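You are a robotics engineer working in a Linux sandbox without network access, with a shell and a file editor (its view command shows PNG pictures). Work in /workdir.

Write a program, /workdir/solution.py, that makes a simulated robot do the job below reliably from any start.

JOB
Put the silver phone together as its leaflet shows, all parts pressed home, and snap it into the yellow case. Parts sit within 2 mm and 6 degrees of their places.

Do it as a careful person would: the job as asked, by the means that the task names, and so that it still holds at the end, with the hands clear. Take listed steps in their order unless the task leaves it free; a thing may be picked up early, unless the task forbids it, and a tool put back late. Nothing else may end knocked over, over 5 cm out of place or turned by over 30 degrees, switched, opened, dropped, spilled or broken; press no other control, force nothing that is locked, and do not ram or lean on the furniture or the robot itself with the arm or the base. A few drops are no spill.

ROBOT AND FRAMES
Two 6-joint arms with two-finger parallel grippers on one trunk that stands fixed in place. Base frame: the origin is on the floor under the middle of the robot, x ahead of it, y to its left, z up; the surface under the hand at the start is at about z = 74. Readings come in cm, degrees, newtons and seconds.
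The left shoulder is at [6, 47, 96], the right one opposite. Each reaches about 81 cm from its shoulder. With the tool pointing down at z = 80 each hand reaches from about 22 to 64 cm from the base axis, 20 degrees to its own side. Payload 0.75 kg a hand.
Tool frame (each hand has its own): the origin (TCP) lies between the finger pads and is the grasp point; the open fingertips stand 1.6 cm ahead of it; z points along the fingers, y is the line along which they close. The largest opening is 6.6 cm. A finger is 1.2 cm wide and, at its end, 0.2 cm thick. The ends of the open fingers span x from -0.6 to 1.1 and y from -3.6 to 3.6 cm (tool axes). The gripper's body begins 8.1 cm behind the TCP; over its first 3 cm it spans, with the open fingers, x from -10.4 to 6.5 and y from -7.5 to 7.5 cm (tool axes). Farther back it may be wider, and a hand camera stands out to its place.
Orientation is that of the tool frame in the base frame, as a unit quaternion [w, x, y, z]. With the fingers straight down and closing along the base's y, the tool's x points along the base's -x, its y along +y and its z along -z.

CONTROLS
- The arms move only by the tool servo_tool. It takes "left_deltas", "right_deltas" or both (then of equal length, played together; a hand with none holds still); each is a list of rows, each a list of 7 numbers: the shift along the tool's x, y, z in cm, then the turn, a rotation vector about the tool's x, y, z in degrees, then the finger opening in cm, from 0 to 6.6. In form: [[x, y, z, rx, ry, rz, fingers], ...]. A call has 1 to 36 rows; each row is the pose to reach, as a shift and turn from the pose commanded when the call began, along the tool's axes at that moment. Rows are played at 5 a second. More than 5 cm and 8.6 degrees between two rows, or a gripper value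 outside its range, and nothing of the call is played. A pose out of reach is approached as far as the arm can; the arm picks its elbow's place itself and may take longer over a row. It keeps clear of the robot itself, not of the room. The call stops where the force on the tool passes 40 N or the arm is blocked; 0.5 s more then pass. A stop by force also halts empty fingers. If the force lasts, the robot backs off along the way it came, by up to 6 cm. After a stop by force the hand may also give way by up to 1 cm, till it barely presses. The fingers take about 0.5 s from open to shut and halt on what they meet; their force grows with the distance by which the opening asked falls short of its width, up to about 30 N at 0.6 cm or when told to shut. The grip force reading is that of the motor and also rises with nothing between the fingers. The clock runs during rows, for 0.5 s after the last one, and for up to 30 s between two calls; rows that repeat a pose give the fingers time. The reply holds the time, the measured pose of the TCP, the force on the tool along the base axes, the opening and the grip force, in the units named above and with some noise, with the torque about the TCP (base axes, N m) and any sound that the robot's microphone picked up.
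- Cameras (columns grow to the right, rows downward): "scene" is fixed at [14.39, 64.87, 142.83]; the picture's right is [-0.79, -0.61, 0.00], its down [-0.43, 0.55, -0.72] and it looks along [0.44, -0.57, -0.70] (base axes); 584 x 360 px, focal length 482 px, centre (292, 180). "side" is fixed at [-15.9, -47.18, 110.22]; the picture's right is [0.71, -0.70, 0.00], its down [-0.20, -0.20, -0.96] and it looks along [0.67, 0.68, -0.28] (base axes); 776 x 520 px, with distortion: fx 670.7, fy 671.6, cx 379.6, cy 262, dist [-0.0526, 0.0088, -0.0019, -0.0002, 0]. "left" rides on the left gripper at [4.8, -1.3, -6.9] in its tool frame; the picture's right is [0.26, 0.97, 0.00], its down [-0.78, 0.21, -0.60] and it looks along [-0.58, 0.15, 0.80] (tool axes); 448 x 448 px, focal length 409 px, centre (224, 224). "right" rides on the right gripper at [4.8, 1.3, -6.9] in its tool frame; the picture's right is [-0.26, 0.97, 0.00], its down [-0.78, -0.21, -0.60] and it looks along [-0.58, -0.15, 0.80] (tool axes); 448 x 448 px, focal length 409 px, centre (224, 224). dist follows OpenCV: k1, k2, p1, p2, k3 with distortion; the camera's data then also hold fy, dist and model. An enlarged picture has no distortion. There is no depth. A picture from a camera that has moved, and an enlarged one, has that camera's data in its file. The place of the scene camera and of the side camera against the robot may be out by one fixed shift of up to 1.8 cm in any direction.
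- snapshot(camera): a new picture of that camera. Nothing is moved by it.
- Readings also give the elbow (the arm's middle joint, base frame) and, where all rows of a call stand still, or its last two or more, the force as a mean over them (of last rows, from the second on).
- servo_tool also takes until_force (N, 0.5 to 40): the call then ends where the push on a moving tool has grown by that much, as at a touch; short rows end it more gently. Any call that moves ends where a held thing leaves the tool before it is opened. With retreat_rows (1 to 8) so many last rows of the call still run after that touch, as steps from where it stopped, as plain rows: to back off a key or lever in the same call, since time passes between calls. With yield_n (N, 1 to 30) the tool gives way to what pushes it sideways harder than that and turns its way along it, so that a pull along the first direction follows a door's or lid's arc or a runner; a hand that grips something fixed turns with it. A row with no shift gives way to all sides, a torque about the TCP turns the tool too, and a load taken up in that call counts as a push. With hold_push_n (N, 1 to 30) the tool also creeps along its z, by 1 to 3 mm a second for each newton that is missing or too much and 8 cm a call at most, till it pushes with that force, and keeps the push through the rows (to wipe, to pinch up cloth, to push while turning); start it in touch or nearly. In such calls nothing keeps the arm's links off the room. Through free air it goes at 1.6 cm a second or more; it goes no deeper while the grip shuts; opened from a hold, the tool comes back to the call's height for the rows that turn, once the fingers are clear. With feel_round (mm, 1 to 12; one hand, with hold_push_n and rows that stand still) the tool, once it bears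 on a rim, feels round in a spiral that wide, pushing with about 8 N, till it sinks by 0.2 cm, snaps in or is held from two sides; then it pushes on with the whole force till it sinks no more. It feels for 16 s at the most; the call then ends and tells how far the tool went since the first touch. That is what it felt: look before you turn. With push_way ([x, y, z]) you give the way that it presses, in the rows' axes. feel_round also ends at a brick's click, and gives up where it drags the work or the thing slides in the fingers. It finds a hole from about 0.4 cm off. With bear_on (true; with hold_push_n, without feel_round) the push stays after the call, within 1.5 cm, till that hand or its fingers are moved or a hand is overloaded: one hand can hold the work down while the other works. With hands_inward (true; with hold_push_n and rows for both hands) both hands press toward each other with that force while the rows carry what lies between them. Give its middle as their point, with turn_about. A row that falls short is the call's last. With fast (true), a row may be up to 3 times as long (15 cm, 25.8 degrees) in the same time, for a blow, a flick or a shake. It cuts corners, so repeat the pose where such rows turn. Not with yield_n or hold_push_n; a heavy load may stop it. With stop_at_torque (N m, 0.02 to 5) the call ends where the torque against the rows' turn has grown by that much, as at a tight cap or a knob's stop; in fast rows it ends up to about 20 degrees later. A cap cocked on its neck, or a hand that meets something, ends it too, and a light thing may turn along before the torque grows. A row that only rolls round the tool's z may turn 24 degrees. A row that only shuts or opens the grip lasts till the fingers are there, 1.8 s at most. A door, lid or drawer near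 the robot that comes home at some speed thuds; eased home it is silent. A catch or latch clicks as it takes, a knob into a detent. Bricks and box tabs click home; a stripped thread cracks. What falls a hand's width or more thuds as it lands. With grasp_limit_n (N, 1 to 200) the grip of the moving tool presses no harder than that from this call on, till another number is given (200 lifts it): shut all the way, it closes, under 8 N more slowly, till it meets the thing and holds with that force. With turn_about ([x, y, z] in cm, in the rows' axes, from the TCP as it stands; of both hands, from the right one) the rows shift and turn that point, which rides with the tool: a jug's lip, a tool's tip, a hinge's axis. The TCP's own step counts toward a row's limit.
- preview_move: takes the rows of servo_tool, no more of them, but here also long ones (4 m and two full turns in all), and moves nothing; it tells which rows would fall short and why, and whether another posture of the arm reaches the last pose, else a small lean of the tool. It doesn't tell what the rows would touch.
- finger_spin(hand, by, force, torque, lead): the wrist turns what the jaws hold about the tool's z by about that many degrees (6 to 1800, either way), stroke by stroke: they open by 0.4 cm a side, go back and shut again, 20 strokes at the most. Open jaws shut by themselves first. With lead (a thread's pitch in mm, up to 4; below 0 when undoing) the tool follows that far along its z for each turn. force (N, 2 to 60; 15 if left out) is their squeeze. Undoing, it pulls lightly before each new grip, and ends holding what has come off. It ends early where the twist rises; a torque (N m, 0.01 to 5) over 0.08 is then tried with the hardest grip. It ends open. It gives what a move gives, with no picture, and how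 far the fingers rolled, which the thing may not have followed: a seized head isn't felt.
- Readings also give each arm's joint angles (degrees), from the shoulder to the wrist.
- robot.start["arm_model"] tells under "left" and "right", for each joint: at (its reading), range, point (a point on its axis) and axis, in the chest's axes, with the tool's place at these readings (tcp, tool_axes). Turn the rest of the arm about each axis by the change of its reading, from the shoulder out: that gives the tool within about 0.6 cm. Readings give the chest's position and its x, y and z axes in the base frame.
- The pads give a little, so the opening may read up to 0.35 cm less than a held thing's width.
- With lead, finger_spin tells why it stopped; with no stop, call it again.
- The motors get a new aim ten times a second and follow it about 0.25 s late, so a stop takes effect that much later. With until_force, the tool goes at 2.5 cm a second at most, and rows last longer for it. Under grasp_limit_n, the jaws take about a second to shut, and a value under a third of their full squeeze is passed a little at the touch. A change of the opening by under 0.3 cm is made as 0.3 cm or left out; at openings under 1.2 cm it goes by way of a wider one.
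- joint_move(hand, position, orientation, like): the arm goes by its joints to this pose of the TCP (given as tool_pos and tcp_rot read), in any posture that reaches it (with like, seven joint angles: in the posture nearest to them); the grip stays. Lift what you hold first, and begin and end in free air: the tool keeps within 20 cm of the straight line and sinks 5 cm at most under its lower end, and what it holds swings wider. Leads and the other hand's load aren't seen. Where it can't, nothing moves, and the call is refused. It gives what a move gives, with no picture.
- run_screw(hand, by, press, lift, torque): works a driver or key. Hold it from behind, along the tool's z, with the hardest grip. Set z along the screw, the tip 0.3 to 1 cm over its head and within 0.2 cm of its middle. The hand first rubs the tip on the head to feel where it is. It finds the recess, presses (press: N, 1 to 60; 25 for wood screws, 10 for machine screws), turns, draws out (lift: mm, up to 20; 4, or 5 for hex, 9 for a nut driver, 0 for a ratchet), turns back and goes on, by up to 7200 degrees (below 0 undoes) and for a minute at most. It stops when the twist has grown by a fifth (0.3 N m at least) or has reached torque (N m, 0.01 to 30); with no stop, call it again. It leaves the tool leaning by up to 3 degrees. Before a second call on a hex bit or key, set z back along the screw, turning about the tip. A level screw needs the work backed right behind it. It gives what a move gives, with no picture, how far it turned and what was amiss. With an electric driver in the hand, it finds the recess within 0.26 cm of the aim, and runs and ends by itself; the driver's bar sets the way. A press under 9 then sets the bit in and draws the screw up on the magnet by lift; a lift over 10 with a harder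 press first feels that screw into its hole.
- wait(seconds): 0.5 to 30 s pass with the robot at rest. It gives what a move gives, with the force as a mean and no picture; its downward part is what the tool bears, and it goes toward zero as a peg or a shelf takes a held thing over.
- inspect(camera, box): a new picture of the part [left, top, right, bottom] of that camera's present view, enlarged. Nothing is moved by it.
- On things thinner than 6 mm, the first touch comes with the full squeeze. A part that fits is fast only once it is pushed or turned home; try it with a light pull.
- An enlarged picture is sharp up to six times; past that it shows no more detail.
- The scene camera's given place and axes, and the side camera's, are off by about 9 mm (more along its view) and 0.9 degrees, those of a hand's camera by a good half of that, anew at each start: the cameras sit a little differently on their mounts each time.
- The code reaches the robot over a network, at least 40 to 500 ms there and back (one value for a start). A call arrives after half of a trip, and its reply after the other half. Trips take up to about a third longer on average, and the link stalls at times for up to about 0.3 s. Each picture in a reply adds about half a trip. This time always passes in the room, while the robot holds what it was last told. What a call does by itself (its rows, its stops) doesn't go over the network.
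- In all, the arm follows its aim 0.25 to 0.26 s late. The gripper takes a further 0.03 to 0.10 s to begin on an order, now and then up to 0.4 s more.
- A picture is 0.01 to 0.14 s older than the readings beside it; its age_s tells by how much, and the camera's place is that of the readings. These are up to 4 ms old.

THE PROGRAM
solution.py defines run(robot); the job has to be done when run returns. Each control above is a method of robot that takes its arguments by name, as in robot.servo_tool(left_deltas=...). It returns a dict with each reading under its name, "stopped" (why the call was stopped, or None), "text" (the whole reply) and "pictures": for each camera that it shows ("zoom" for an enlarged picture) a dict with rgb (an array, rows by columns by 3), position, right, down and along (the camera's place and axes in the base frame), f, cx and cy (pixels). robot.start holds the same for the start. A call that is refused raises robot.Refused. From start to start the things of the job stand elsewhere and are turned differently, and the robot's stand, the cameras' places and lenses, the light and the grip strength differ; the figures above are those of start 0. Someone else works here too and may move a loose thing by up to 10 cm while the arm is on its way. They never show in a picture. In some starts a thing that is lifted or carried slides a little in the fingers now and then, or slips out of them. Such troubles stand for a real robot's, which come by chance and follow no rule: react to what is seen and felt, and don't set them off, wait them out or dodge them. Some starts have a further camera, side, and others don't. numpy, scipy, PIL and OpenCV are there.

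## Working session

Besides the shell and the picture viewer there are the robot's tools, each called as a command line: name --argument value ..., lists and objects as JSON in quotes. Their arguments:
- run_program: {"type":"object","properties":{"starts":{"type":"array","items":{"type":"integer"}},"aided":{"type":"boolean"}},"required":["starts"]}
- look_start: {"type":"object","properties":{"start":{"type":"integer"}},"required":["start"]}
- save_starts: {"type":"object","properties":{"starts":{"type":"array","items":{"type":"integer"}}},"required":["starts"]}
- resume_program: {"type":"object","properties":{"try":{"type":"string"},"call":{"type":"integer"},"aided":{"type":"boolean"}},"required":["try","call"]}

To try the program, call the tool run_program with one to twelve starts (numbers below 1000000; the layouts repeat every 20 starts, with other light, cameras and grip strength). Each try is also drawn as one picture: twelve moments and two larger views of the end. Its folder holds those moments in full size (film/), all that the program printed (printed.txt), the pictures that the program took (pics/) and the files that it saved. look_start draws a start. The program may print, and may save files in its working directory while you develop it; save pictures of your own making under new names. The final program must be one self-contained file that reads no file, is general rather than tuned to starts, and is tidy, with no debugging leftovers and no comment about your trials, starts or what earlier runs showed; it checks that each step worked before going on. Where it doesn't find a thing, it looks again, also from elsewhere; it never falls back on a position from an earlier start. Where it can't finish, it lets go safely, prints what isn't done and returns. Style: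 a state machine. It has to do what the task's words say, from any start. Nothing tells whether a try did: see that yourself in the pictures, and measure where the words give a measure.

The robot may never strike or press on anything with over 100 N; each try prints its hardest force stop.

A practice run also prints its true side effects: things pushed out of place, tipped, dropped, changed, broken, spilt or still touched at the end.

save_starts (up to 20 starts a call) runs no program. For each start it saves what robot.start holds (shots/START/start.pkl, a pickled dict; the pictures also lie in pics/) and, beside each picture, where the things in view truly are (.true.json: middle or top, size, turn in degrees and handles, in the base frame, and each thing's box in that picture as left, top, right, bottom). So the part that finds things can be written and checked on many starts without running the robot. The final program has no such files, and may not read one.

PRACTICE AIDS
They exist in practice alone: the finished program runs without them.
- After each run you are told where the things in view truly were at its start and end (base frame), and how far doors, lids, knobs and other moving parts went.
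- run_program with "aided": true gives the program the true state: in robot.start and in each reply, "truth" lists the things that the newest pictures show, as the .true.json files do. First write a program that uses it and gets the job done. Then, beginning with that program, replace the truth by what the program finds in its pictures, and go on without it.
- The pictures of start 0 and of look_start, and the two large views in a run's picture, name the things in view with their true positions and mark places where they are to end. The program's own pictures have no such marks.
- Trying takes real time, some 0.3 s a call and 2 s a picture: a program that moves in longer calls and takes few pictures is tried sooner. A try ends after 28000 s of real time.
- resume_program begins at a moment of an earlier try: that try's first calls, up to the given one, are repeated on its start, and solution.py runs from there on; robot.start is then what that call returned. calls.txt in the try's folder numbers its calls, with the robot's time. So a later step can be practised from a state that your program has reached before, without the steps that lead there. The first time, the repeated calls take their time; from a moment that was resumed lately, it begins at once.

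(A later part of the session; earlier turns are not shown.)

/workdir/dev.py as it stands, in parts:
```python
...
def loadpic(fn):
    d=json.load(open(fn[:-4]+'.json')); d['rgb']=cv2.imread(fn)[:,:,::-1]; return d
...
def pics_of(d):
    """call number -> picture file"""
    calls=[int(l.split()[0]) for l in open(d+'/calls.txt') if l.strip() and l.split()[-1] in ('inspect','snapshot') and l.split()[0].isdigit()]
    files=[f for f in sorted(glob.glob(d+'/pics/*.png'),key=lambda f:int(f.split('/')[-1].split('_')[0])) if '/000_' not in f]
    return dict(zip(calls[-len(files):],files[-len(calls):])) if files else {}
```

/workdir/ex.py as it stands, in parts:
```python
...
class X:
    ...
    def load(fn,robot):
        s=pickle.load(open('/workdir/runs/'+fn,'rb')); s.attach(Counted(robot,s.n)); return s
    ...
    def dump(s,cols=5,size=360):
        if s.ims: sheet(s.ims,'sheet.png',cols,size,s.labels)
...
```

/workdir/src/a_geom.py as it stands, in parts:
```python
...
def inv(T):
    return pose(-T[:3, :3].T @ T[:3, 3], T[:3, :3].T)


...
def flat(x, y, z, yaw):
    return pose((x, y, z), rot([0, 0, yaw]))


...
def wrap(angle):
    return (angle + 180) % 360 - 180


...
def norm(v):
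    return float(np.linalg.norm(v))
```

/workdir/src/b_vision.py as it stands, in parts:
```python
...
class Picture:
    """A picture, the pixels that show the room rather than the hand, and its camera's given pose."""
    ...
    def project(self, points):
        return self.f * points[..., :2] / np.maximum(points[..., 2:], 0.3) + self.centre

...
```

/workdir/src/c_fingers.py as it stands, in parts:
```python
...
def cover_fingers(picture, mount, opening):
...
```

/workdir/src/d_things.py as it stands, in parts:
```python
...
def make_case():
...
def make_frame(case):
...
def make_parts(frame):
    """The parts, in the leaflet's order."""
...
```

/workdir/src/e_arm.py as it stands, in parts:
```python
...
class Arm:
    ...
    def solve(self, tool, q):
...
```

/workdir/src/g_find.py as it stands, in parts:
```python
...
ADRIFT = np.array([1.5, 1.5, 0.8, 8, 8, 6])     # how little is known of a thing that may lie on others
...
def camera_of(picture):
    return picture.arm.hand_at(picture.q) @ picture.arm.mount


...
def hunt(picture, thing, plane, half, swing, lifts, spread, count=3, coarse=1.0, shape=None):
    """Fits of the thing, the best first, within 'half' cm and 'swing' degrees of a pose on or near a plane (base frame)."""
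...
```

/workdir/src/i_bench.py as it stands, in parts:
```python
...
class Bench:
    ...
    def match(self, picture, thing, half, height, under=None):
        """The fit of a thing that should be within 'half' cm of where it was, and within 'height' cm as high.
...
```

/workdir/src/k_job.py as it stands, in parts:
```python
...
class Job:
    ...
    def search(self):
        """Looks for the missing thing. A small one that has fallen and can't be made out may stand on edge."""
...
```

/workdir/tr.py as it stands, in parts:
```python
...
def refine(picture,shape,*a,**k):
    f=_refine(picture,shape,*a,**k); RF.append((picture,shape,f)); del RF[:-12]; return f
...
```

View /workdir/v/a.jpg

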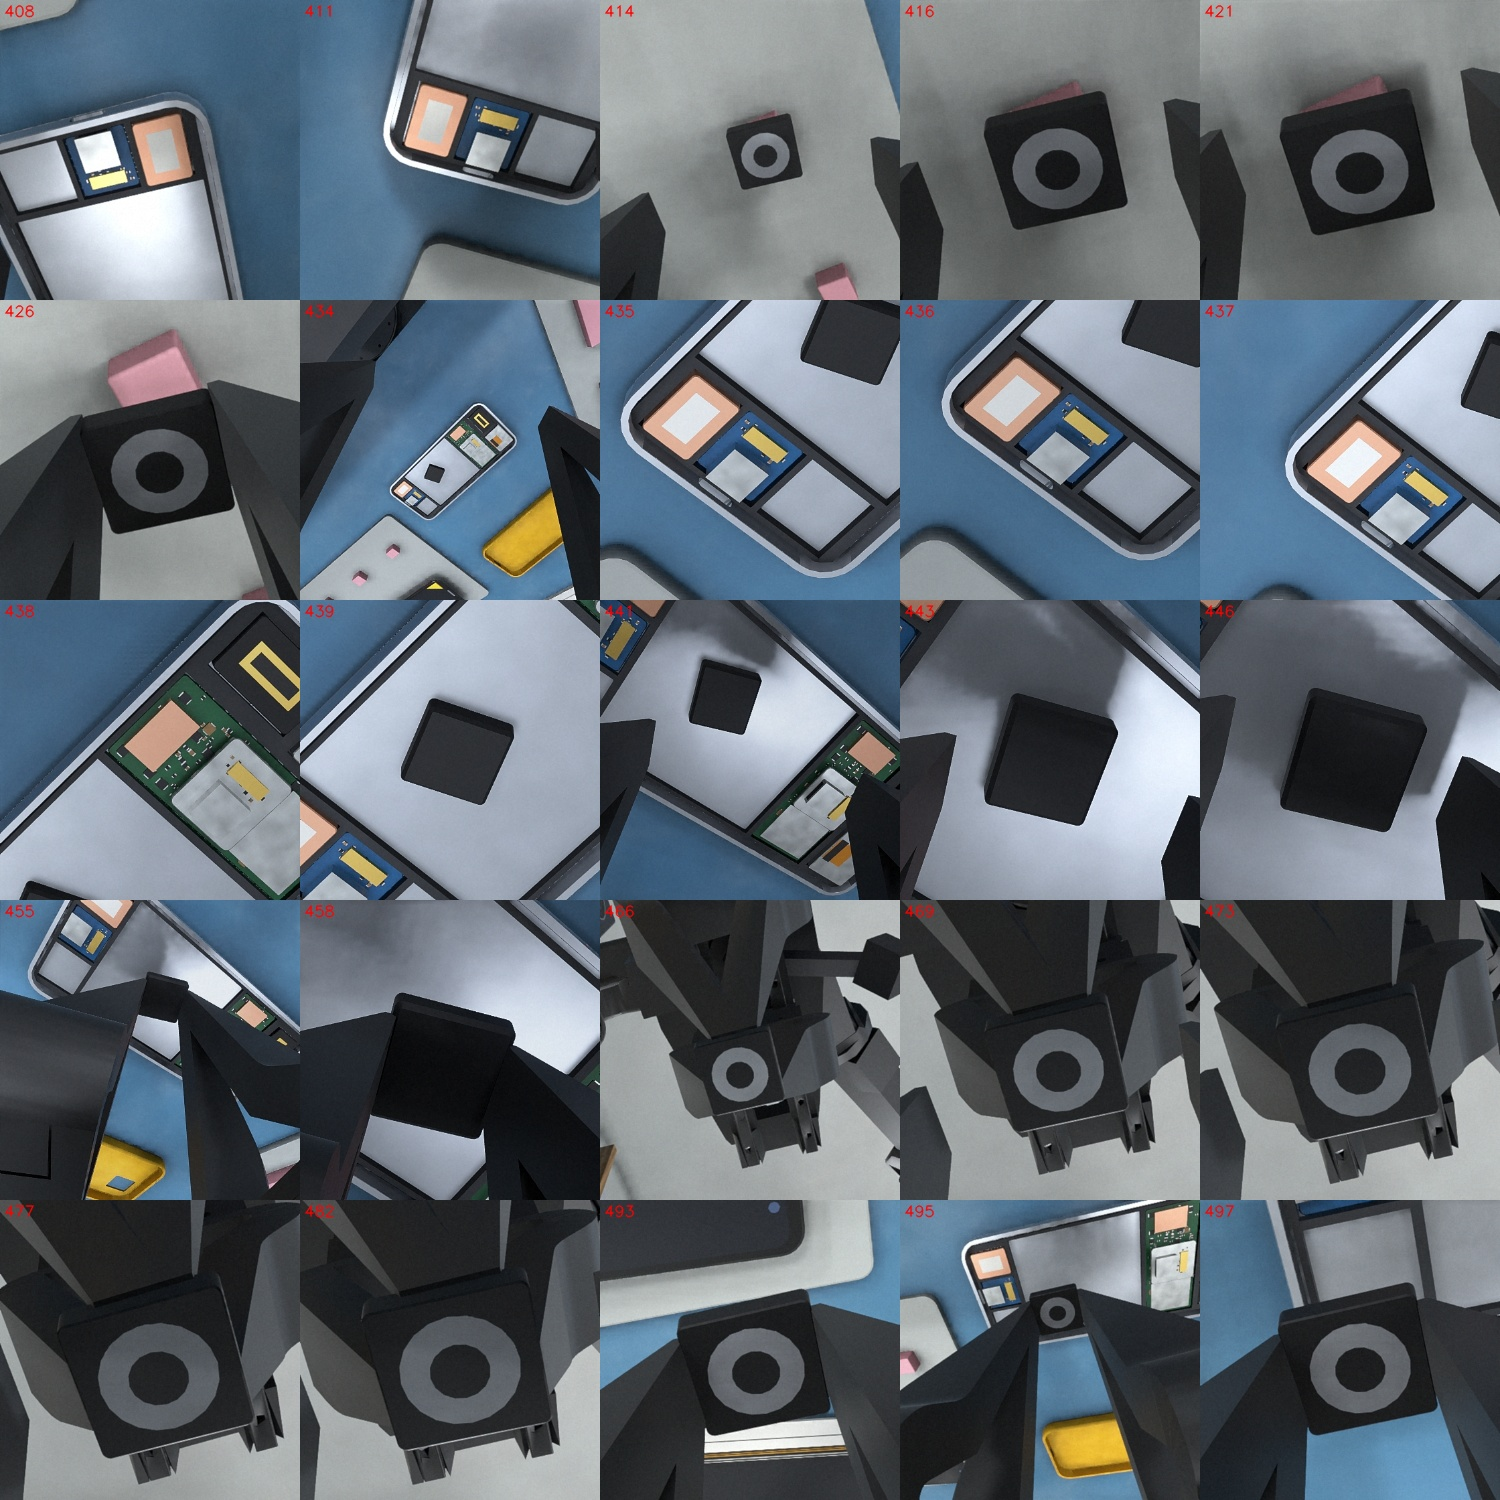

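```bash
cd /workdir && cat > t67.py <<'E'
# can the speaker's two sides be told apart?
from dev import *
import dev,re,os
KEY='speaker'; rows=[]; P=[]
for d in sorted(glob.glob('runs/07[345]_*')+glob.glob('runs/082_*')+glob.glob('runs/098_*')+glob.glob('runs/080_*')):
    if not os.path.exists(d+'/log.txt'): continue
    ck=None; PF=pics_of(d); cks=sorted(int(f.split('_')[-1][:-4]) for f in glob.glob(d+'/ck_*.pkl'))
    for l in open(d+'/log.txt'):
        m=re.match(r'\[(\d+)\] t=\d+ (\w+) (\S+)',l)
        if m: ck,st,key=int(m[1]),m[2],m[3]; continue
        m=re.match(r'  \[(\d+)\] (see speaker|held) ',l)
        if not m or (m[2]=='held' and key!=KEY): continue
        n=int(m[1]); mt=re.search(r'true .* yaw (\S+) tilt (\S+)',l)
        if n not in PF or not mt or mt[2]=='None' or float(mt[2])>20: continue
        c=ck if st!='SURVEY' else next((k for k in cks if k>0),None)
        if c is None or not os.path.exists(f'{d}/ck_{c}.pkl'): continue
        job,_,_=pickle.load(open(f'{d}/ck_{c}.pkl','rb'))
        if m[2]=='held' and job.plan.thing.key!=KEY: continue
        p=Picture(loadpic(PF[n]))
        mm=re.search(r'\((\S+),(\S+),(\S+)\) yaw (\S+) tilt (\S+)',l); T=flat(*map(float,mm.groups()[:4]))
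        wrong=abs(wrap(2*(float(mm[4])-float(mt[1]))))>90
        best=None
        for a in job.bench.arms:
            q=a.solve(p.given@inv(a.given_mount),a.home); p.arm,p.q=a,q
            C=inv(camera_of(p))@T; e=norm(p.project(C[:3,3])-224)+1e3*(abs(q[0])>100)+(0 if a is job.arm or st=='SURVEY' else 60)
            if best is None or e<best[0]: best=(e,a,q)
        _,p.arm,p.q=best
        if m[2]=='held': cover_fingers(p,p.arm.mount,1.58)
        th=[t for t in make_parts(job.bench.frame) if t.key==KEY][0]
        if wrong: T=T@flat(0,0,0,90)
        g=max(hunt(p,th,T,.8,3,(0,),ADRIFT,2)+[refine(p,th.shape,inv(camera_of(p))@T,ADRIFT,.3)],key=lambda f:f.merit)
        if g.merit<.6: continue
        p.arm=None; p.blurs={}; p.rgb=p.rgb.astype(np.uint8)
        P.append((d[5:],n,st,m[2],wrong,g.T,p))
pickle.dump(P,open('v/speakers.pkl','wb')); print(len(P), 'wrong',[(r[0],r[1],r[2]) for r in P if r[4]])
E
time python3 t67.py
cat > t68.py <<'E'
from dev import *
import collections
P=pickle.load(open('v/speakers.pkl','rb'))
th=[t for t in make_parts(make_frame(make_case())) if t.key=='speaker'][0]
R=collections.defaultdict(list)
for d,n,st,kind,wrong,T,p in P:
    p.rgb=p.rgb.astype(np.float32)
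    a,b=[refine(p,th.shape,T@flat(0,0,0,t),ADRIFT,.12) for t in (0,90)]
    R[st,kind].append(a.merit-b.merit); p.blurs={}
for k,v in R.items(): print(k,len(v),np.sort(v)[:8],'median %.2f'%np.median(v))
E
time python3 t68.py
```

```text
Traceback (most recent call last):
  File "/workdir/t67.py", line 7, in <module>
    ck=None; PF=pics_of(d); cks=sorted(int(f.split('_')[-1][:-4]) for f in glob.glob(d+'/ck_*.pkl'))
                ~~~~~~~^^^
  File "/workdir/dev.py", line 46, in pics_of
    calls=[int(l.split()[0]) for l in open(d+'/calls.txt') if l.strip() and l.split()[-1] in ('inspect','snapshot') and l.split()[0].isdigit()]
                                      ~~~~^^^^^^^^^^^^^^^^
FileNotFoundError: [Errno 2] No such file or directory: 'runs/074_start101/calls.txt'

real	0m5.503s
user	0m5.280s
sys	0m0.295s
Traceback (most recent call last):
  File "/workdir/t68.py", line 3, in <module>
    P=pickle.load(open('v/speakers.pkl','rb'))
                  ~~~~^^^^^^^^^^^^^^^^^^^^^^^
FileNotFoundError: [Errno 2] No such file or directory: 'v/speakers.pkl'

real	0m0.354s
user	0m0.496s
sys	0m0.016s
```

```bash
cd /workdir && cmp solution.py old/solution_099.py && echo same && wc -l src/*.py solution.py && ls && cat t67.py t68.py
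```

```text
same
    74 src/a_geom.py
   275 src/b_vision.py
    61 src/c_fingers.py
   216 src/d_things.py
   256 src/e_arm.py
    61 src/f_map.py
    66 src/g_find.py
    72 src/h_chart.py
   386 src/i_bench.py
   268 src/j_plan.py
   473 src/k_job.py
  2208 solution.py
  4416 total
__pycache__
build.sh
cfg.json
dev.py
e1.py
e2.py
ed.py
ex.py
ld.py
ls.py
old
patch_base.py
pics
rs.sh
runs
shots
show_truth.py
solution.py
src
start0
t1.py
t2.py
t20.py
t21.py
t3.py
t30.py
t31.py
t32.py
t33.py
t4.py
t40.py
t41.py
t42.py
t43.py
t44.py
t45.py
t46.py
t47.py
t48.py
t5.py
t50.py
t51.py
t52.py
t53.py
t54.py
t55.py
t56.py
t57.py
t58.py
t59.py
t6.py
t60.py
t61.py
t62.py
t63.py
t64.py
t65.py
t66.py
t67.py
t68.py
t7.py
t8.py
t9.py
tr.py
v
vs.py
vu.py
which.json
x1.py
x13.py
x2.py
# can the speaker's two sides be told apart?
from dev import *
import dev,re,os
KEY='speaker'; rows=[]; P=[]
for d in sorted(glob.glob('runs/07[345]_*')+glob.glob('runs/082_*')+glob.glob('runs/098_*')+glob.glob('runs/080_*')):
    if not os.path.exists(d+'/log.txt'): continue
    ck=None; PF=pics_of(d); cks=sorted(int(f.split('_')[-1][:-4]) for f in glob.glob(d+'/ck_*.pkl'))
    for l in open(d+'/log.txt'):
        m=re.match(r'\[(\d+)\] t=\d+ (\w+) (\S+)',l)
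        if m: ck,st,key=int(m[1]),m[2],m[3]; continue
        m=re.match(r'  \[(\d+)\] (see speaker|held) ',l)
        if not m or (m[2]=='held' and key!=KEY): continue
        n=int(m[1]); mt=re.search(r'true .* yaw (\S+) tilt (\S+)',l)
        if n not in PF or not mt or mt[2]=='None' or float(mt[2])>20: continue
        c=ck if st!='SURVEY' else next((k for k in cks if k>0),None)
        if c is None or not os.path.exists(f'{d}/ck_{c}.pkl'): continue
        job,_,_=pickle.load(open(f'{d}/ck_{c}.pkl','rb'))
        if m[2]=='held' and job.plan.thing.key!=KEY: continue
        p=Picture(loadpic(PF[n]))
        mm=re.search(r'\((\S+),(\S+),(\S+)\) yaw (\S+) tilt (\S+)',l); T=flat(*map(float,mm.groups()[:4]))
        wrong=abs(wrap(2*(float(mm[4])-float(mt[1]))))>90
        best=None
        for a in job.bench.arms:
            q=a.solve(p.given@inv(a.given_mount),a.home); p.arm,p.q=a,q
            C=inv(camera_of(p))@T; e=norm(p.project(C[:3,3])-224)+1e3*(abs(q[0])>100)+(0 if a is job.arm or st=='SURVEY' else 60)
            if best is None or e<best[0]: best=(e,a,q)
        _,p.arm,p.q=best
        if m[2]=='held': cover_fingers(p,p.arm.mount,1.58)
        th=[t for t in make_parts(job.bench.frame) if t.key==KEY][0]
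        if wrong: T=T@flat(0,0,0,90)
        g=max(hunt(p,th,T,.8,3,(0,),ADRIFT,2)+[refine(p,th.shape,inv(camera_of(p))@T,ADRIFT,.3)],key=lambda f:f.merit)
        if g.merit<.6: continue
        p.arm=None; p.blurs={}; p.rgb=p.rgb.astype(np.uint8)
        P.append((d[5:],n,st,m[2],wrong,g.T,p))
pickle.dump(P,open('v/speakers.pkl','wb')); print(len(P), 'wrong',[(r[0],r[1],r[2]) for r in P if r[4]])
from dev import *
import collections
P=pickle.load(open('v/speakers.pkl','rb'))
th=[t for t in make_parts(make_frame(make_case())) if t.key=='speaker'][0]
R=collections.defaultdict(list)
for d,n,st,kind,wrong,T,p in P:
    p.rgb=p.rgb.astype(np.float32)
    a,b=[refine(p,th.shape,T@flat(0,0,0,t),ADRIFT,.12) for t in (0,90)]
    R[st,kind].append(a.merit-b.merit); p.blurs={}
for k,v in R.items(): print(k,len(v),np.sort(v)[:8],'median %.2f'%np.median(v))
```

```bash
cd /workdir && cat src/k_job.py
```

```text
# ---------------------------------------------------------------- the job, as a state machine

SETBACKS = 12       # that are borne in one step
PRESSINGS = 3       # before a thing that won't go home is taken out again
SLIDES = 3          # before a thing that lies askew in its seat is lifted out
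STROKES = 3         # over a fallen part that can't be made out, before it is sought farther off
PUSHES = np.array([14, 21, 27])     # newtons with which a part is pressed, one after the other until it snaps in


class Job:
    """Each state is a method that does its share of the work and gives the next state."""

    def __init__(self, robot):
        self.robot, self.bench = robot, Bench(robot)
        self.planner = Planner(self.bench)
        self.steps = [*self.bench.parts, self.bench.frame]      # the things that have yet to go into their seats
        self.plan, self.origin = None, None
        self.arm, self.helper = self.bench.arms[0], None        # the arm at work, and the other one while their hands meet
        self.setbacks, self.fumbles, self.pressings, self.slides, self.seat_brought = 0, 0, 0, 0, False
        self.flush = False      # whether the last push went all the way
        self.seat = None        # the present step's seat as last seen
        self.lie = None         # the thing's pose in the seat's axes, until it is touched
        self.stray, self.brushed = None, []     # a thing that is missing or can't be taken, and the spots that a finger has brushed over

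    def run(self, state=None):
        state = state or self.survey
        while state:
            try:
                state = state()
            except (Trouble, self.robot.Refused) as trouble:
                print("Setback:", trouble)
                self.setbacks += 6 if isinstance(trouble, Gone) else 1
                state = self.back_off if self.setbacks < SETBACKS + 9 else None
        print("Not done: " + ", ".join(thing.name for thing in self.steps) if self.steps else "The phone is put together and in its case.")

    def survey(self):
        self.bench.survey()
        return self.choose

    def choose(self):
        """Decides what is moved next: the thing whose turn it is, or one that is in its way or out of reach."""
        if not self.steps or self.setbacks >= SETBACKS:
            return self.finish
        bench, planner, thing = self.bench, self.planner, self.steps[0]
        for item in bench.loose:
            needed = item in (thing, thing.base)
            if item.lost and (needed or item.T is not None) or needed and item.half_seen and not bench.lying_on(item):
                self.stray = item
                return self.search
        troublesome = self.lie is None and len(self.brushed) < min(STROKES, self.setbacks // 2)
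        if troublesome and thing.small and tilt_of(thing.T) > 8:
            self.stray, thing.lost = thing, True
            self.brushed.append(thing.T[:2, 3])
            return self.topple
        if self.lie is None and not thing.face_down and thing in bench.lying_on(thing.base):
            return self.check
        in_the_way = bench.lying_on(thing.base, thing) + bench.lying_on(thing)
        in_the_way += [thing.base for other in bench.lying(thing.base) if thing.base in bench.lying_on(other)]
        if in_the_way:
            self.plan = planner.set_aside(in_the_way[0])
        elif thing.face_down:
            self.plan = planner.pick_up(thing)
        else:
            seat_free = self.lie is None and not self.seat_brought
            self.plan = (seat_free and thing is bench.parts[0] and planner.bring_seat(self.steps, False)
                         or planner.transfer(thing, 12, reach=STEADY + 1)
                         or seat_free and planner.bring_seat(self.steps, True)
                         or planner.transfer(thing, 35, reach=STEADY + 1)
                         or planner.transfer(thing, 35) or planner.bring_thing(thing))
        if self.plan is None:
            self.stray, self.lie = [*in_the_way, thing][0], None
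            if self.setbacks >= 2 and not any(self.stray in bench.lying_on(other) for other in bench.lying() if other in bench.loose):
                return self.push
            thing.lost, thing.base.lost = True, True
            raise Trouble("there is no way to move the " + self.stray.name)
        self.arm = self.plan.arm
        return self.size_up if self.plan.site is None and thing.wide and self.lie is None else self.grasp

    def search(self):
        """Looks for the missing thing. A small one that has fallen and can't be made out may stand on edge."""
        bench, thing, pictures = self.bench, self.stray, []
        if thing.T is None or not thing.small or len(self.brushed) >= STROKES:
            bench.seek(thing)
        elif not bench.look_for(thing, pictures=pictures):
            self.brushed.append(bench.strange_spot(pictures, thing.T[:2, 3], self.brushed) if pictures else thing.T[:2, 3])
            return self.topple
        return self.choose

    def topple(self):
        """Brushes over the spot where a part seems to stand on edge or to lean, so that it falls flat."""
        print("Brushing over the spot where it may stand:", self.stray.name)
        self.sweep(*self.planner.stroke(self.stray, self.brushed[-1], self.arm, 70 * len(self.brushed)))
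        return self.search

    def push(self):
        """Pushes a thing that no hand can take to where there is more room."""
        thing = self.stray
        print("Pushing it into the open:", thing.name)
        self.setbacks, thing.lost = self.setbacks + 1, True
        arm, start, end = self.planner.push(thing, self.arm)
        self.sweep(arm, start, end)
        thing.T = pose(0.7 * (end - start)[:3, 3]) @ thing.T
        return self.search

    def sweep(self, arm, start, end):
        self.arm = arm
        self.bench.hover(arm, start, 2.5, 0)
        arm.glide(raised(start, 0.2), stride=0.8)
        arm.ease(start, 0.2, 0.06, turn=5, tries=6)
        arm.glide(end, stride=0.4)
        self.bench.rise(arm)
        arm.glide(backed(arm.hand, 6))

    def size_up(self):
        """Measures a seat that the thing will hide from the camera, with the hand as it will be held there."""
        thing, planned = self.plan.thing, self.plan.goal
        self.bench.hover(self.arm, planned @ self.plan.grasp.hand, 3, OPEN)
        self.seat = self.bench.measure(self.arm, thing.base, 2) @ thing.seat
        return self.grasp if norm(between(planned, self.seat)[:2]) < 1 else self.choose

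    def grasp(self):
        bench, arm, thing, grasp = self.bench, self.arm, self.plan.thing, self.plan.grasp
        lie, self.lie = self.lie if thing is self.steps[0] else None, None
        mark, offset = (thing, np.eye(4)) if lie is None or thing.wide else (thing.base, thing.seat @ lie)      # what the camera goes by
        planned, play = thing.T, (grasp.opening - grasp.width) / 2
        shunned = self.planner.shunned
        shunned.append(planned @ grasp.hand)        # until it has worked
        bench.hover(arm, planned @ grasp.hand, 3, max(grasp.opening, 4.5))
        T = bench.measure(arm, mark, 2) @ offset
        if norm(between(planned, T) * (1, 1, 2, 0.15, 0.15, 0.1)) > 1.2 or bench.lying_on(thing):
            self.setbacks += 0.5
            shunned.pop()
            return self.choose
        over = lambda height: raised(T @ grasp.hand, height)
        arm.glide(over(thing.size[2] + 0.7), grasp.opening, 1.2)
        T = bench.measure(arm, mark, 0.6, height=0.12 if mark.level else 0.25) @ offset
        if thing.thin and grasp.bite < 0.2 and self.plan.shove is None:
            self.origin = thing.T if thing.level else T
            return self.pinch
        if play > 0.3:
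            arm.ease(over(thing.size[2] + 0.7), play / 2, 0.6, turn=2)
            arm.glide(over(0.05), stride=0.5)
        else:
            arm.glide(over(grasp.bite + 0.4), stride=0.5)
            arm.ease(over(grasp.bite + 0.25), 0.05, 0.1)
        for leeway in (0.065, 0.065, 0.065 + 0.3 * grasp.bite * thing.level):       # the fingertips may stand on the ground
            arm.ease(over(0), min(0.12, play / 2), 0.05, turn=2, tries=12)
            T = bench.follow(arm, mark, T @ inv(offset)) @ offset
            miss = arm.hand[:3, 3] - over(0)[:3, 3]
            beside = norm(miss[:2]) < 0.2 and -0.1 < miss[2] < leeway
            if beside or miss[2] > 0.25:
                break
        shunned[-1] = over(0)
        if not beside:
            raise Trouble("the fingers can't get beside the " + thing.name)
        self.take(T)
        if self.plan.shove is not None:
            self.seat = T @ inv(lie)
            return self.slide
        arm.clasp(grasp, thing.squeeze)
        return self.lift

    def pinch(self):
        """Takes a thin thing that lies flat on something: lightly, and with the fingertips pressed down beside it."""
        arm, grasp = self.arm, self.plan.grasp
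        hand = self.origin @ grasp.hand
        arm.glide(raised(hand, 0.1), min(grasp.opening, grasp.width + 0.7), 0.5)
        arm.ease(hand, 0.1, 0.1, turn=1.5, tries=6)
        self.take(self.origin)
        arm.glide(raised(hand, -0.28), stride=0.5)
        arm.clasp(grasp, 5)
        arm.glide(raised(hand, 0.4), stride=0.3)
        return self.lift

    def take(self, T):
        """Notes the thing, which lies in this pose, as the load. The jaws will centre it."""
        arm = self.arm
        arm.load, arm.held = self.plan.thing, pose((0, between(T @ self.plan.grasp.hand, arm.hand)[1], 0)) @ inv(arm.hand) @ T
        self.origin, self.fumbles = T, 0

    def lift(self):
        arm, thing, T = self.arm, self.plan.thing, self.origin
        over = lambda height: raised(T @ self.plan.grasp.hand, height)
        if not self.holding():
            raise Trouble("the fingers missed the " + thing.name)
        self.peel()
        covered = max(0, TRUNK_EDGE[0] - carry(T, thing.corners())[:, 0].min())
        if covered:
            arm.glide(pose((covered, 0, 0)) @ over(0.3), stride=0.8)
        arm.glide(pose((covered, 0, 0)) @ over(1.5), stride=0.8)
        self.bench.rise(arm)
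        self.look_at_load(0.25)
        self.planner.shunned.pop()
        return self.lower

    def slide(self):
        """Slides the thing into its seat: lightly pinched, or squeezed against the frame if it clings to that."""
        arm, self.slides, self.pressings = self.arm, self.slides + 1, 0
        if self.plan.thing.snaps:
            arm.jaws(0, grasp_limit_n=4)
            arm.ease(self.seat @ self.plan.shove @ inv(arm.held), 0.04, 0.06, arm.held[:3, 3], tries=10)
        else:
            arm.jaws(self.plan.grasp.width - 0.9, grasp_limit_n=30)
            arm.jaws(self.plan.grasp.opening)
        self.let_go(raised(self.seat, 0.08))
        return self.check

    def peel(self):
        """Frees a held part that may cling to the frame. It is tipped up, and the table holds back the frame's far side."""
        arm, hand, frame = self.arm, self.arm.hand, self.bench.frame
        if arm.load.snaps or np.any(np.abs((inv(frame.T) @ hand @ arm.held)[:3, 3]) > frame.size * (0.5, 0.5, 1.5)):
            return
        way = hand[:3, 1] * (1, 1, 0) * np.sign(hand[:3, 1] @ (frame.T - hand)[:3, 3])
        pivot = hand[:3, 3] + way * arm.opening / 2
        arm.jaws(0, grasp_limit_n=30)
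        for most in (30, 42):
            turns = [(rot(np.cross((0, 0, 1), way) * angle), angle / 100) for angle in np.linspace(0, most, 4)[1:]]
            path = [raised(pose(pivot - turn @ pivot, turn) @ hand, lift) for turn, lift in turns]
            path = [tipped for tipped in path if self.planner.strain(arm, tipped) < math.inf
                    and all(arm.angles_for(raised(tipped, z)) is not None for z in (0, 0.8))]
            for stage in [*path, raised([hand, *path][-1], 0.8), raised(hand, 1.5)]:
                arm.glide(stage, stride=0.5)
            if self.bench.still_lies(arm, frame):
                return
            arm.glide(raised(hand, 0.15), stride=0.5)
        self.let_go(arm.hand @ arm.held)
        raise Lost(frame)

    def holding(self):
        return self.arm.load is not None and self.arm.holds(self.plan.grasp.width)

    def look_at_load(self, half, picture=None):
        """Measures how the thing sits between the fingers, for it may have slid."""
        arm, thing = self.arm, self.arm.load
        if not self.holding():
            raise Trouble("the " + thing.name + " has slipped out")
        picture = picture or arm.look(carry(arm.hand @ arm.held, thing.corners(0.5)))
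        spread = (half, half, half / 2, 3, 3, 3)
        found = refine(picture, thing.shape, inv(arm.mount) @ arm.held, spread, half)
        if found.score < 0.8:
            plane, spread = camera_of(picture) @ inv(arm.mount) @ arm.held, (0.3, 0.3, 0.3, 9, 9, 3)
            fits = hunt(picture, thing, plane, 1.2, 4, (-0.3, 0, 0.2), spread)
            if max(fit_.score for fit_ in [found, *fits]) < 0.65:      # it may have swung round between the fingertips
                swings = [pose(turn=rot([0, side * angle, 0])) for angle in range(6, 45, 6) for side in (1, -1)]
                fits += [refine(picture, thing.shape, inv(arm.mount) @ swing @ arm.held, spread, 0.4) for swing in swings]
            found = max([found, *fits], key=lambda f: f.merit)
        if found.score < 0.55:
            raise Trouble("the " + thing.name + " can't be made out between the fingers")
        arm.held = arm.mount @ found.T

    def lower(self):
        """Brings the thing just over its seat or site, and lets it go there."""
        bench, arm, plan, thing = self.bench, self.arm, self.plan, self.plan.thing
        seating = plan.site is None
        if seating and thing.face_down:
            return self.offer
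        if seating and thing.base.lost:
            bench.seek(thing.base)
        goal = plan.goal
        over = lambda height: raised(goal, height) @ inv(arm.held)
        if seating:
            goal = self.seat = self.peek_at_seat(over(0))
        bench.hover(arm, over(0))
        self.look_at_load(0.15)
        if self.planner.strain(arm, over(0)) == math.inf and self.planner.strain(arm, goal @ plan.grasp.hand) < math.inf:
            return self.put_back
        height = self.planner.release_height(thing, over(0), plan.grasp.width, thing.drop if seating else 0.0) + 0.06
        arm.glide(over(height + 1.0), stride=1.2)
        arm.glide(over(height + 0.1), stride=0.5)
        across, turn = (0.055 if thing.snaps else 0.04, np.clip(2.5 / thing.size.max(), 0.25, 1.2)) if seating else (0.5, 5)
        for _ in range(6):
            if seating:
                picture = arm.look(carry(goal, thing.corners(1.5)))
                self.look_at_load(0.1, picture)
                if not thing.wide:
                    goal = bench.follow(arm, thing.base, goal @ inv(thing.seat), picture) @ thing.seat
            if arm.ease(over(height), across, 0.08, arm.held[:3, 3], turn, 10) < (0.13 if seating else 1):
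                break
            if arm.hand[2, 3] > over(height + 0.15)[2, 3]:
                raise Trouble("something is in the way of the " + thing.name)
        else:
            raise Trouble("the " + thing.name + " won't come to rest over its seat")
        self.let_go(raised(goal, 0.15 * seating), not seating)
        self.pressings = self.slides = 0
        if seating:
            return self.check
        bench.rise(arm)
        arm.jaws(OPEN)
        self.seat_brought = thing is self.steps[0].base
        bench.measure(arm, thing, 1.5)
        return self.choose

    def offer(self):
        """Holds a thing that lay face down out to the other hand."""
        giver = self.arm
        taker = next(arm for arm in self.bench.arms if arm is not giver)
        self.bench.park(taker)
        giving, taking = self.planner.meeting(giver, taker)
        giver.glide(raised(giver.hand, giving[2, 3] + 6 - giver.hand[2, 3]), stride=3)
        giver.glide(raised(backed(giving, 8), 6), stride=3)
        giver.glide(giving, stride=2)
        self.helper, taker.parked = taker, False
        taker.glide(raised(backed(taking, 8), 6), OPEN)
        taker.glide(backed(taking, 3.5), stride=2)
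        return self.take_over

    def take_over(self):
        """The other hand takes the thing from its face's side."""
        giver, taker, thing = self.arm, self.helper, self.plan.thing
        face = copy.copy(thing)
        face.turn_over()
        T = self.sight_face(face, giver.hand @ giver.held @ pose((0, 0, thing.size[2]), rot([180, 0, 0])), 1.5, 180)
        grasp = min(face.grasps, key=lambda way: way.cost + norm(between(taker.hand, T @ way.hand)[3:]) / 10)
        site = self.planner.resting_place(face, taker, grasp)
        for gap in (1.2, 0.6, 0, 0):
            taker.glide(backed(T @ grasp.hand, gap + 0.1), grasp.opening, 0.6)
            if taker.ease(backed(T @ grasp.hand, gap), 0.08 + gap / 10, 0.08 + gap / 10, turn=3) == math.inf:
                raise Trouble("the fingers can't get beside the " + thing.name)
            T = self.sight_face(face, T, 0.2 + gap / 3, 3)
        taker.clasp(grasp, thing.squeeze)
        if not taker.holds(grasp.width):
            raise Trouble("the fingers missed the " + thing.name)
        thing.turn_over()
        giver.load, taker.load, taker.held = None, thing, inv(taker.hand) @ T
        self.arm, self.helper, self.plan, self.origin = taker, giver, Plan(thing, taker, grasp, 0), site
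        self.part_hands()
        self.look_at_load(0.25)
        return self.lower if self.planner.serves(taker, self.plan.goal @ grasp.hand) else self.put_back

    def sight_face(self, face, T, half, swing):
        picture = self.helper.look(carry(T, face.corners(half)))
        fits = hunt(picture, face, T, half, swing, (-half / 2, 0, half / 2), (half, half, half, 4, 4, 4))
        if not fits or fits[0].score < 0.55:
            raise Trouble("the face of the " + face.name + " can't be made out")
        return camera_of(picture) @ fits[0].T

    def part_hands(self):
        """The helper lets go and draws back, and the arm at work turns its hand down again."""
        arm, helper, self.helper = self.arm, self.helper, None
        helper.jaws(helper.opening + 1.2)
        helper.glide(backed(helper.hand, 2), stride=1)
        helper.glide(raised(backed(helper.hand, 6), 6), OPEN)
        self.bench.park(helper)
        arm.glide(raised(backed(arm.hand, 8), 6), stride=3)
        arm.glide(flat(*arm.hand[:3, 3], 0) @ DOWN, stride=3)

    def peek_at_seat(self, hand):
        """Looks past the load at its seat. Under a wide one, the earlier and fuller view counts if the seat hasn't moved."""
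        bench, arm, thing = self.bench, self.arm, self.plan.thing
        bench.travel(arm, bench.vantage(arm, bench.above(hand), thing.base))
        seat = bench.measure(arm, thing.base, 2, arm.look(), height=0.14) @ thing.seat
        return self.seat if thing.wide and norm(between(self.seat, seat) * (1, 1, 0, 0, 0, 0.15)) < 0.3 else seat

    def let_go(self, T, level=False):
        arm, thing = self.arm, self.arm.load
        arm.jaws(max(arm.opening + LET_GO, 1.2))
        arm.load, self.flush = None, False
        self.bench.map.place(thing, T, FLAT if level else ADRIFT)
        thing.level = level
        arm.glide(raised(arm.hand, 1.5), stride=0.8)

    def check(self):
        """Looks how the thing lies in or by its seat: from two sides, unless it has snapped in."""
        bench, thing = self.bench, self.steps[0]
        self.arm, hand = self.planner.poke(thing.T @ pose((0, 0, thing.size[2])), self.arm)
        bench.hover(self.arm, hand, 2.5, OPEN)
        self.seat, found = bench.measure_in_seat(self.arm, thing)
        self.lie = found.T
        if self.snapped() and norm(self.lie[:2, 3]) < 0.6:
            return self.next_step
        if not thing.wide:
            bench.hover(self.arm, self.planner.other_side(self.arm, hand), 2.5)
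            self.seat, second = bench.measure_in_seat(self.arm, thing)
            self.lie = fuse(found, second)
        home = self.lies_within(0.15, 4, 0.6) and self.flush if thing.wide else self.lies_within(0.15, 5, 0.05) and self.pressings
        if home and not (thing.snaps and self.pressings < PRESSINGS):
            if thing.snaps:
                print("No snap was heard, but it sits flush:", thing.name)
            return self.next_step
        if self.pressings < PRESSINGS and (home or self.lies_within(*thing.slack * (1 + 0.18 * self.slides), 0.6)):
            return self.press
        return self.set_right

    def snapped(self):
        return sum(arm.snaps for arm in self.bench.arms) > 0

    def lies_within(self, offset, turn, height):
        lie = self.lie
        return np.abs(lie[:2, 3]).max() < offset and abs(yaw_of(lie)) < turn and lie[2, 3] < height and tilt_of(lie) < 18

    def set_right(self):
        """A thing with one edge in its seat is to be slid home. Any other is lifted out and laid in anew."""
        thing, lie = self.steps[0], self.lie
        print("Not yet in its seat:", thing.name)
        self.setbacks += 0.5
        if self.slides < SLIDES and self.lies_within(0.5, 10, 0.28):
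            level = flat(*lie[:3, 3], yaw_of(lie))
            thing.T = thing.base.T @ thing.seat @ level
            self.plan = self.planner.slide(thing, lie) if thing.snaps else self.planner.squeeze(thing, lie)
            if self.plan:
                self.arm, self.lie = self.plan.arm, level
                return self.grasp
        thing.T = thing.base.T @ thing.seat @ lie
        return self.choose

    def press(self):
        """Presses the thing home, harder and harder if it is one that snaps in."""
        thing = self.steps[0]
        forces = (PUSHES if thing.snaps else PUSHES[self.pressings:][:1]) + self.pressings
        self.pressings, self.flush, self.lie = self.pressings + 1, True, None
        for along in (0, -4, 4) if thing.wide and self.pressings > 1 else (0,):
            arm, hand = self.planner.poke(self.seat @ pose((along, 0, thing.size[2])), self.arm)
            self.arm = arm
            self.bench.hover(arm, hand, 2.5, 0)
            arm.glide(raised(hand, 1.3), stride=1.2)
            arm.glide(raised(hand, 0.45), stride=0.5)
            arm.ease(raised(hand, 0.35), 0.1, 0.25, turn=5)
            self.flush &= arm.bear_down(hand, forces) < hand[2, 3] + 0.11
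            arm.glide(raised(hand, 2), stride=1)
            if self.snapped():
                break
        thing.T = raised(thing.base.T @ thing.seat, 0.03)
        return self.check

    def next_step(self):
        thing = self.steps.pop(0)
        thing.base.take_in(thing)
        self.bench.loose.remove(thing)
        self.setbacks, self.pressings, self.seat_brought, self.lie = 0, 0, False, None
        self.brushed, self.planner.shunned = [], []
        for arm in self.bench.arms:
            arm.snaps = 0
        print("Pressed home:", thing.name)
        return self.choose

    def back_off(self):
        """After a setback: gets the hand clear, and goes on with what it still holds or starts the move anew."""
        arm, thing, self.lie = self.arm, self.arm.load, None
        if self.bench.area is None:
            return self.survey
        if self.helper is not None:
            self.part_hands()
        if thing is not None and self.holding():
            self.peel()
            self.bench.rise(arm)
            self.fumbles += 1
            return self.lower if self.fumbles < 3 and self.setbacks < SETBACKS else self.put_back
        if thing is not None:
            thing.T, thing.lost, arm.load, self.flush = arm.hand @ arm.held, True, None, False
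            arm.jaws(arm.opening + 0.6)
        self.bench.rise(arm)
        return self.choose

    def put_back(self):
        """Sets the thing down where it was taken. If it has swung round in the fingers, that turns it back."""
        arm, thing, hand = self.arm, self.arm.load, self.origin @ self.plan.grasp.hand
        self.setbacks += 0.5
        arm.glide(raised(arm.hand, 0.2 * thing.size.max()), stride=2)
        arm.glide(raised(hand, arm.hand[2, 3] - hand[2, 3]), stride=3)
        arm.glide(raised(hand, 0.2), stride=0.5)
        self.let_go(self.origin)
        thing.lost = True
        return self.choose

    def finish(self):
        for arm in self.bench.arms:
            self.bench.park(arm)


def run(robot):
    Job(robot).run()
```

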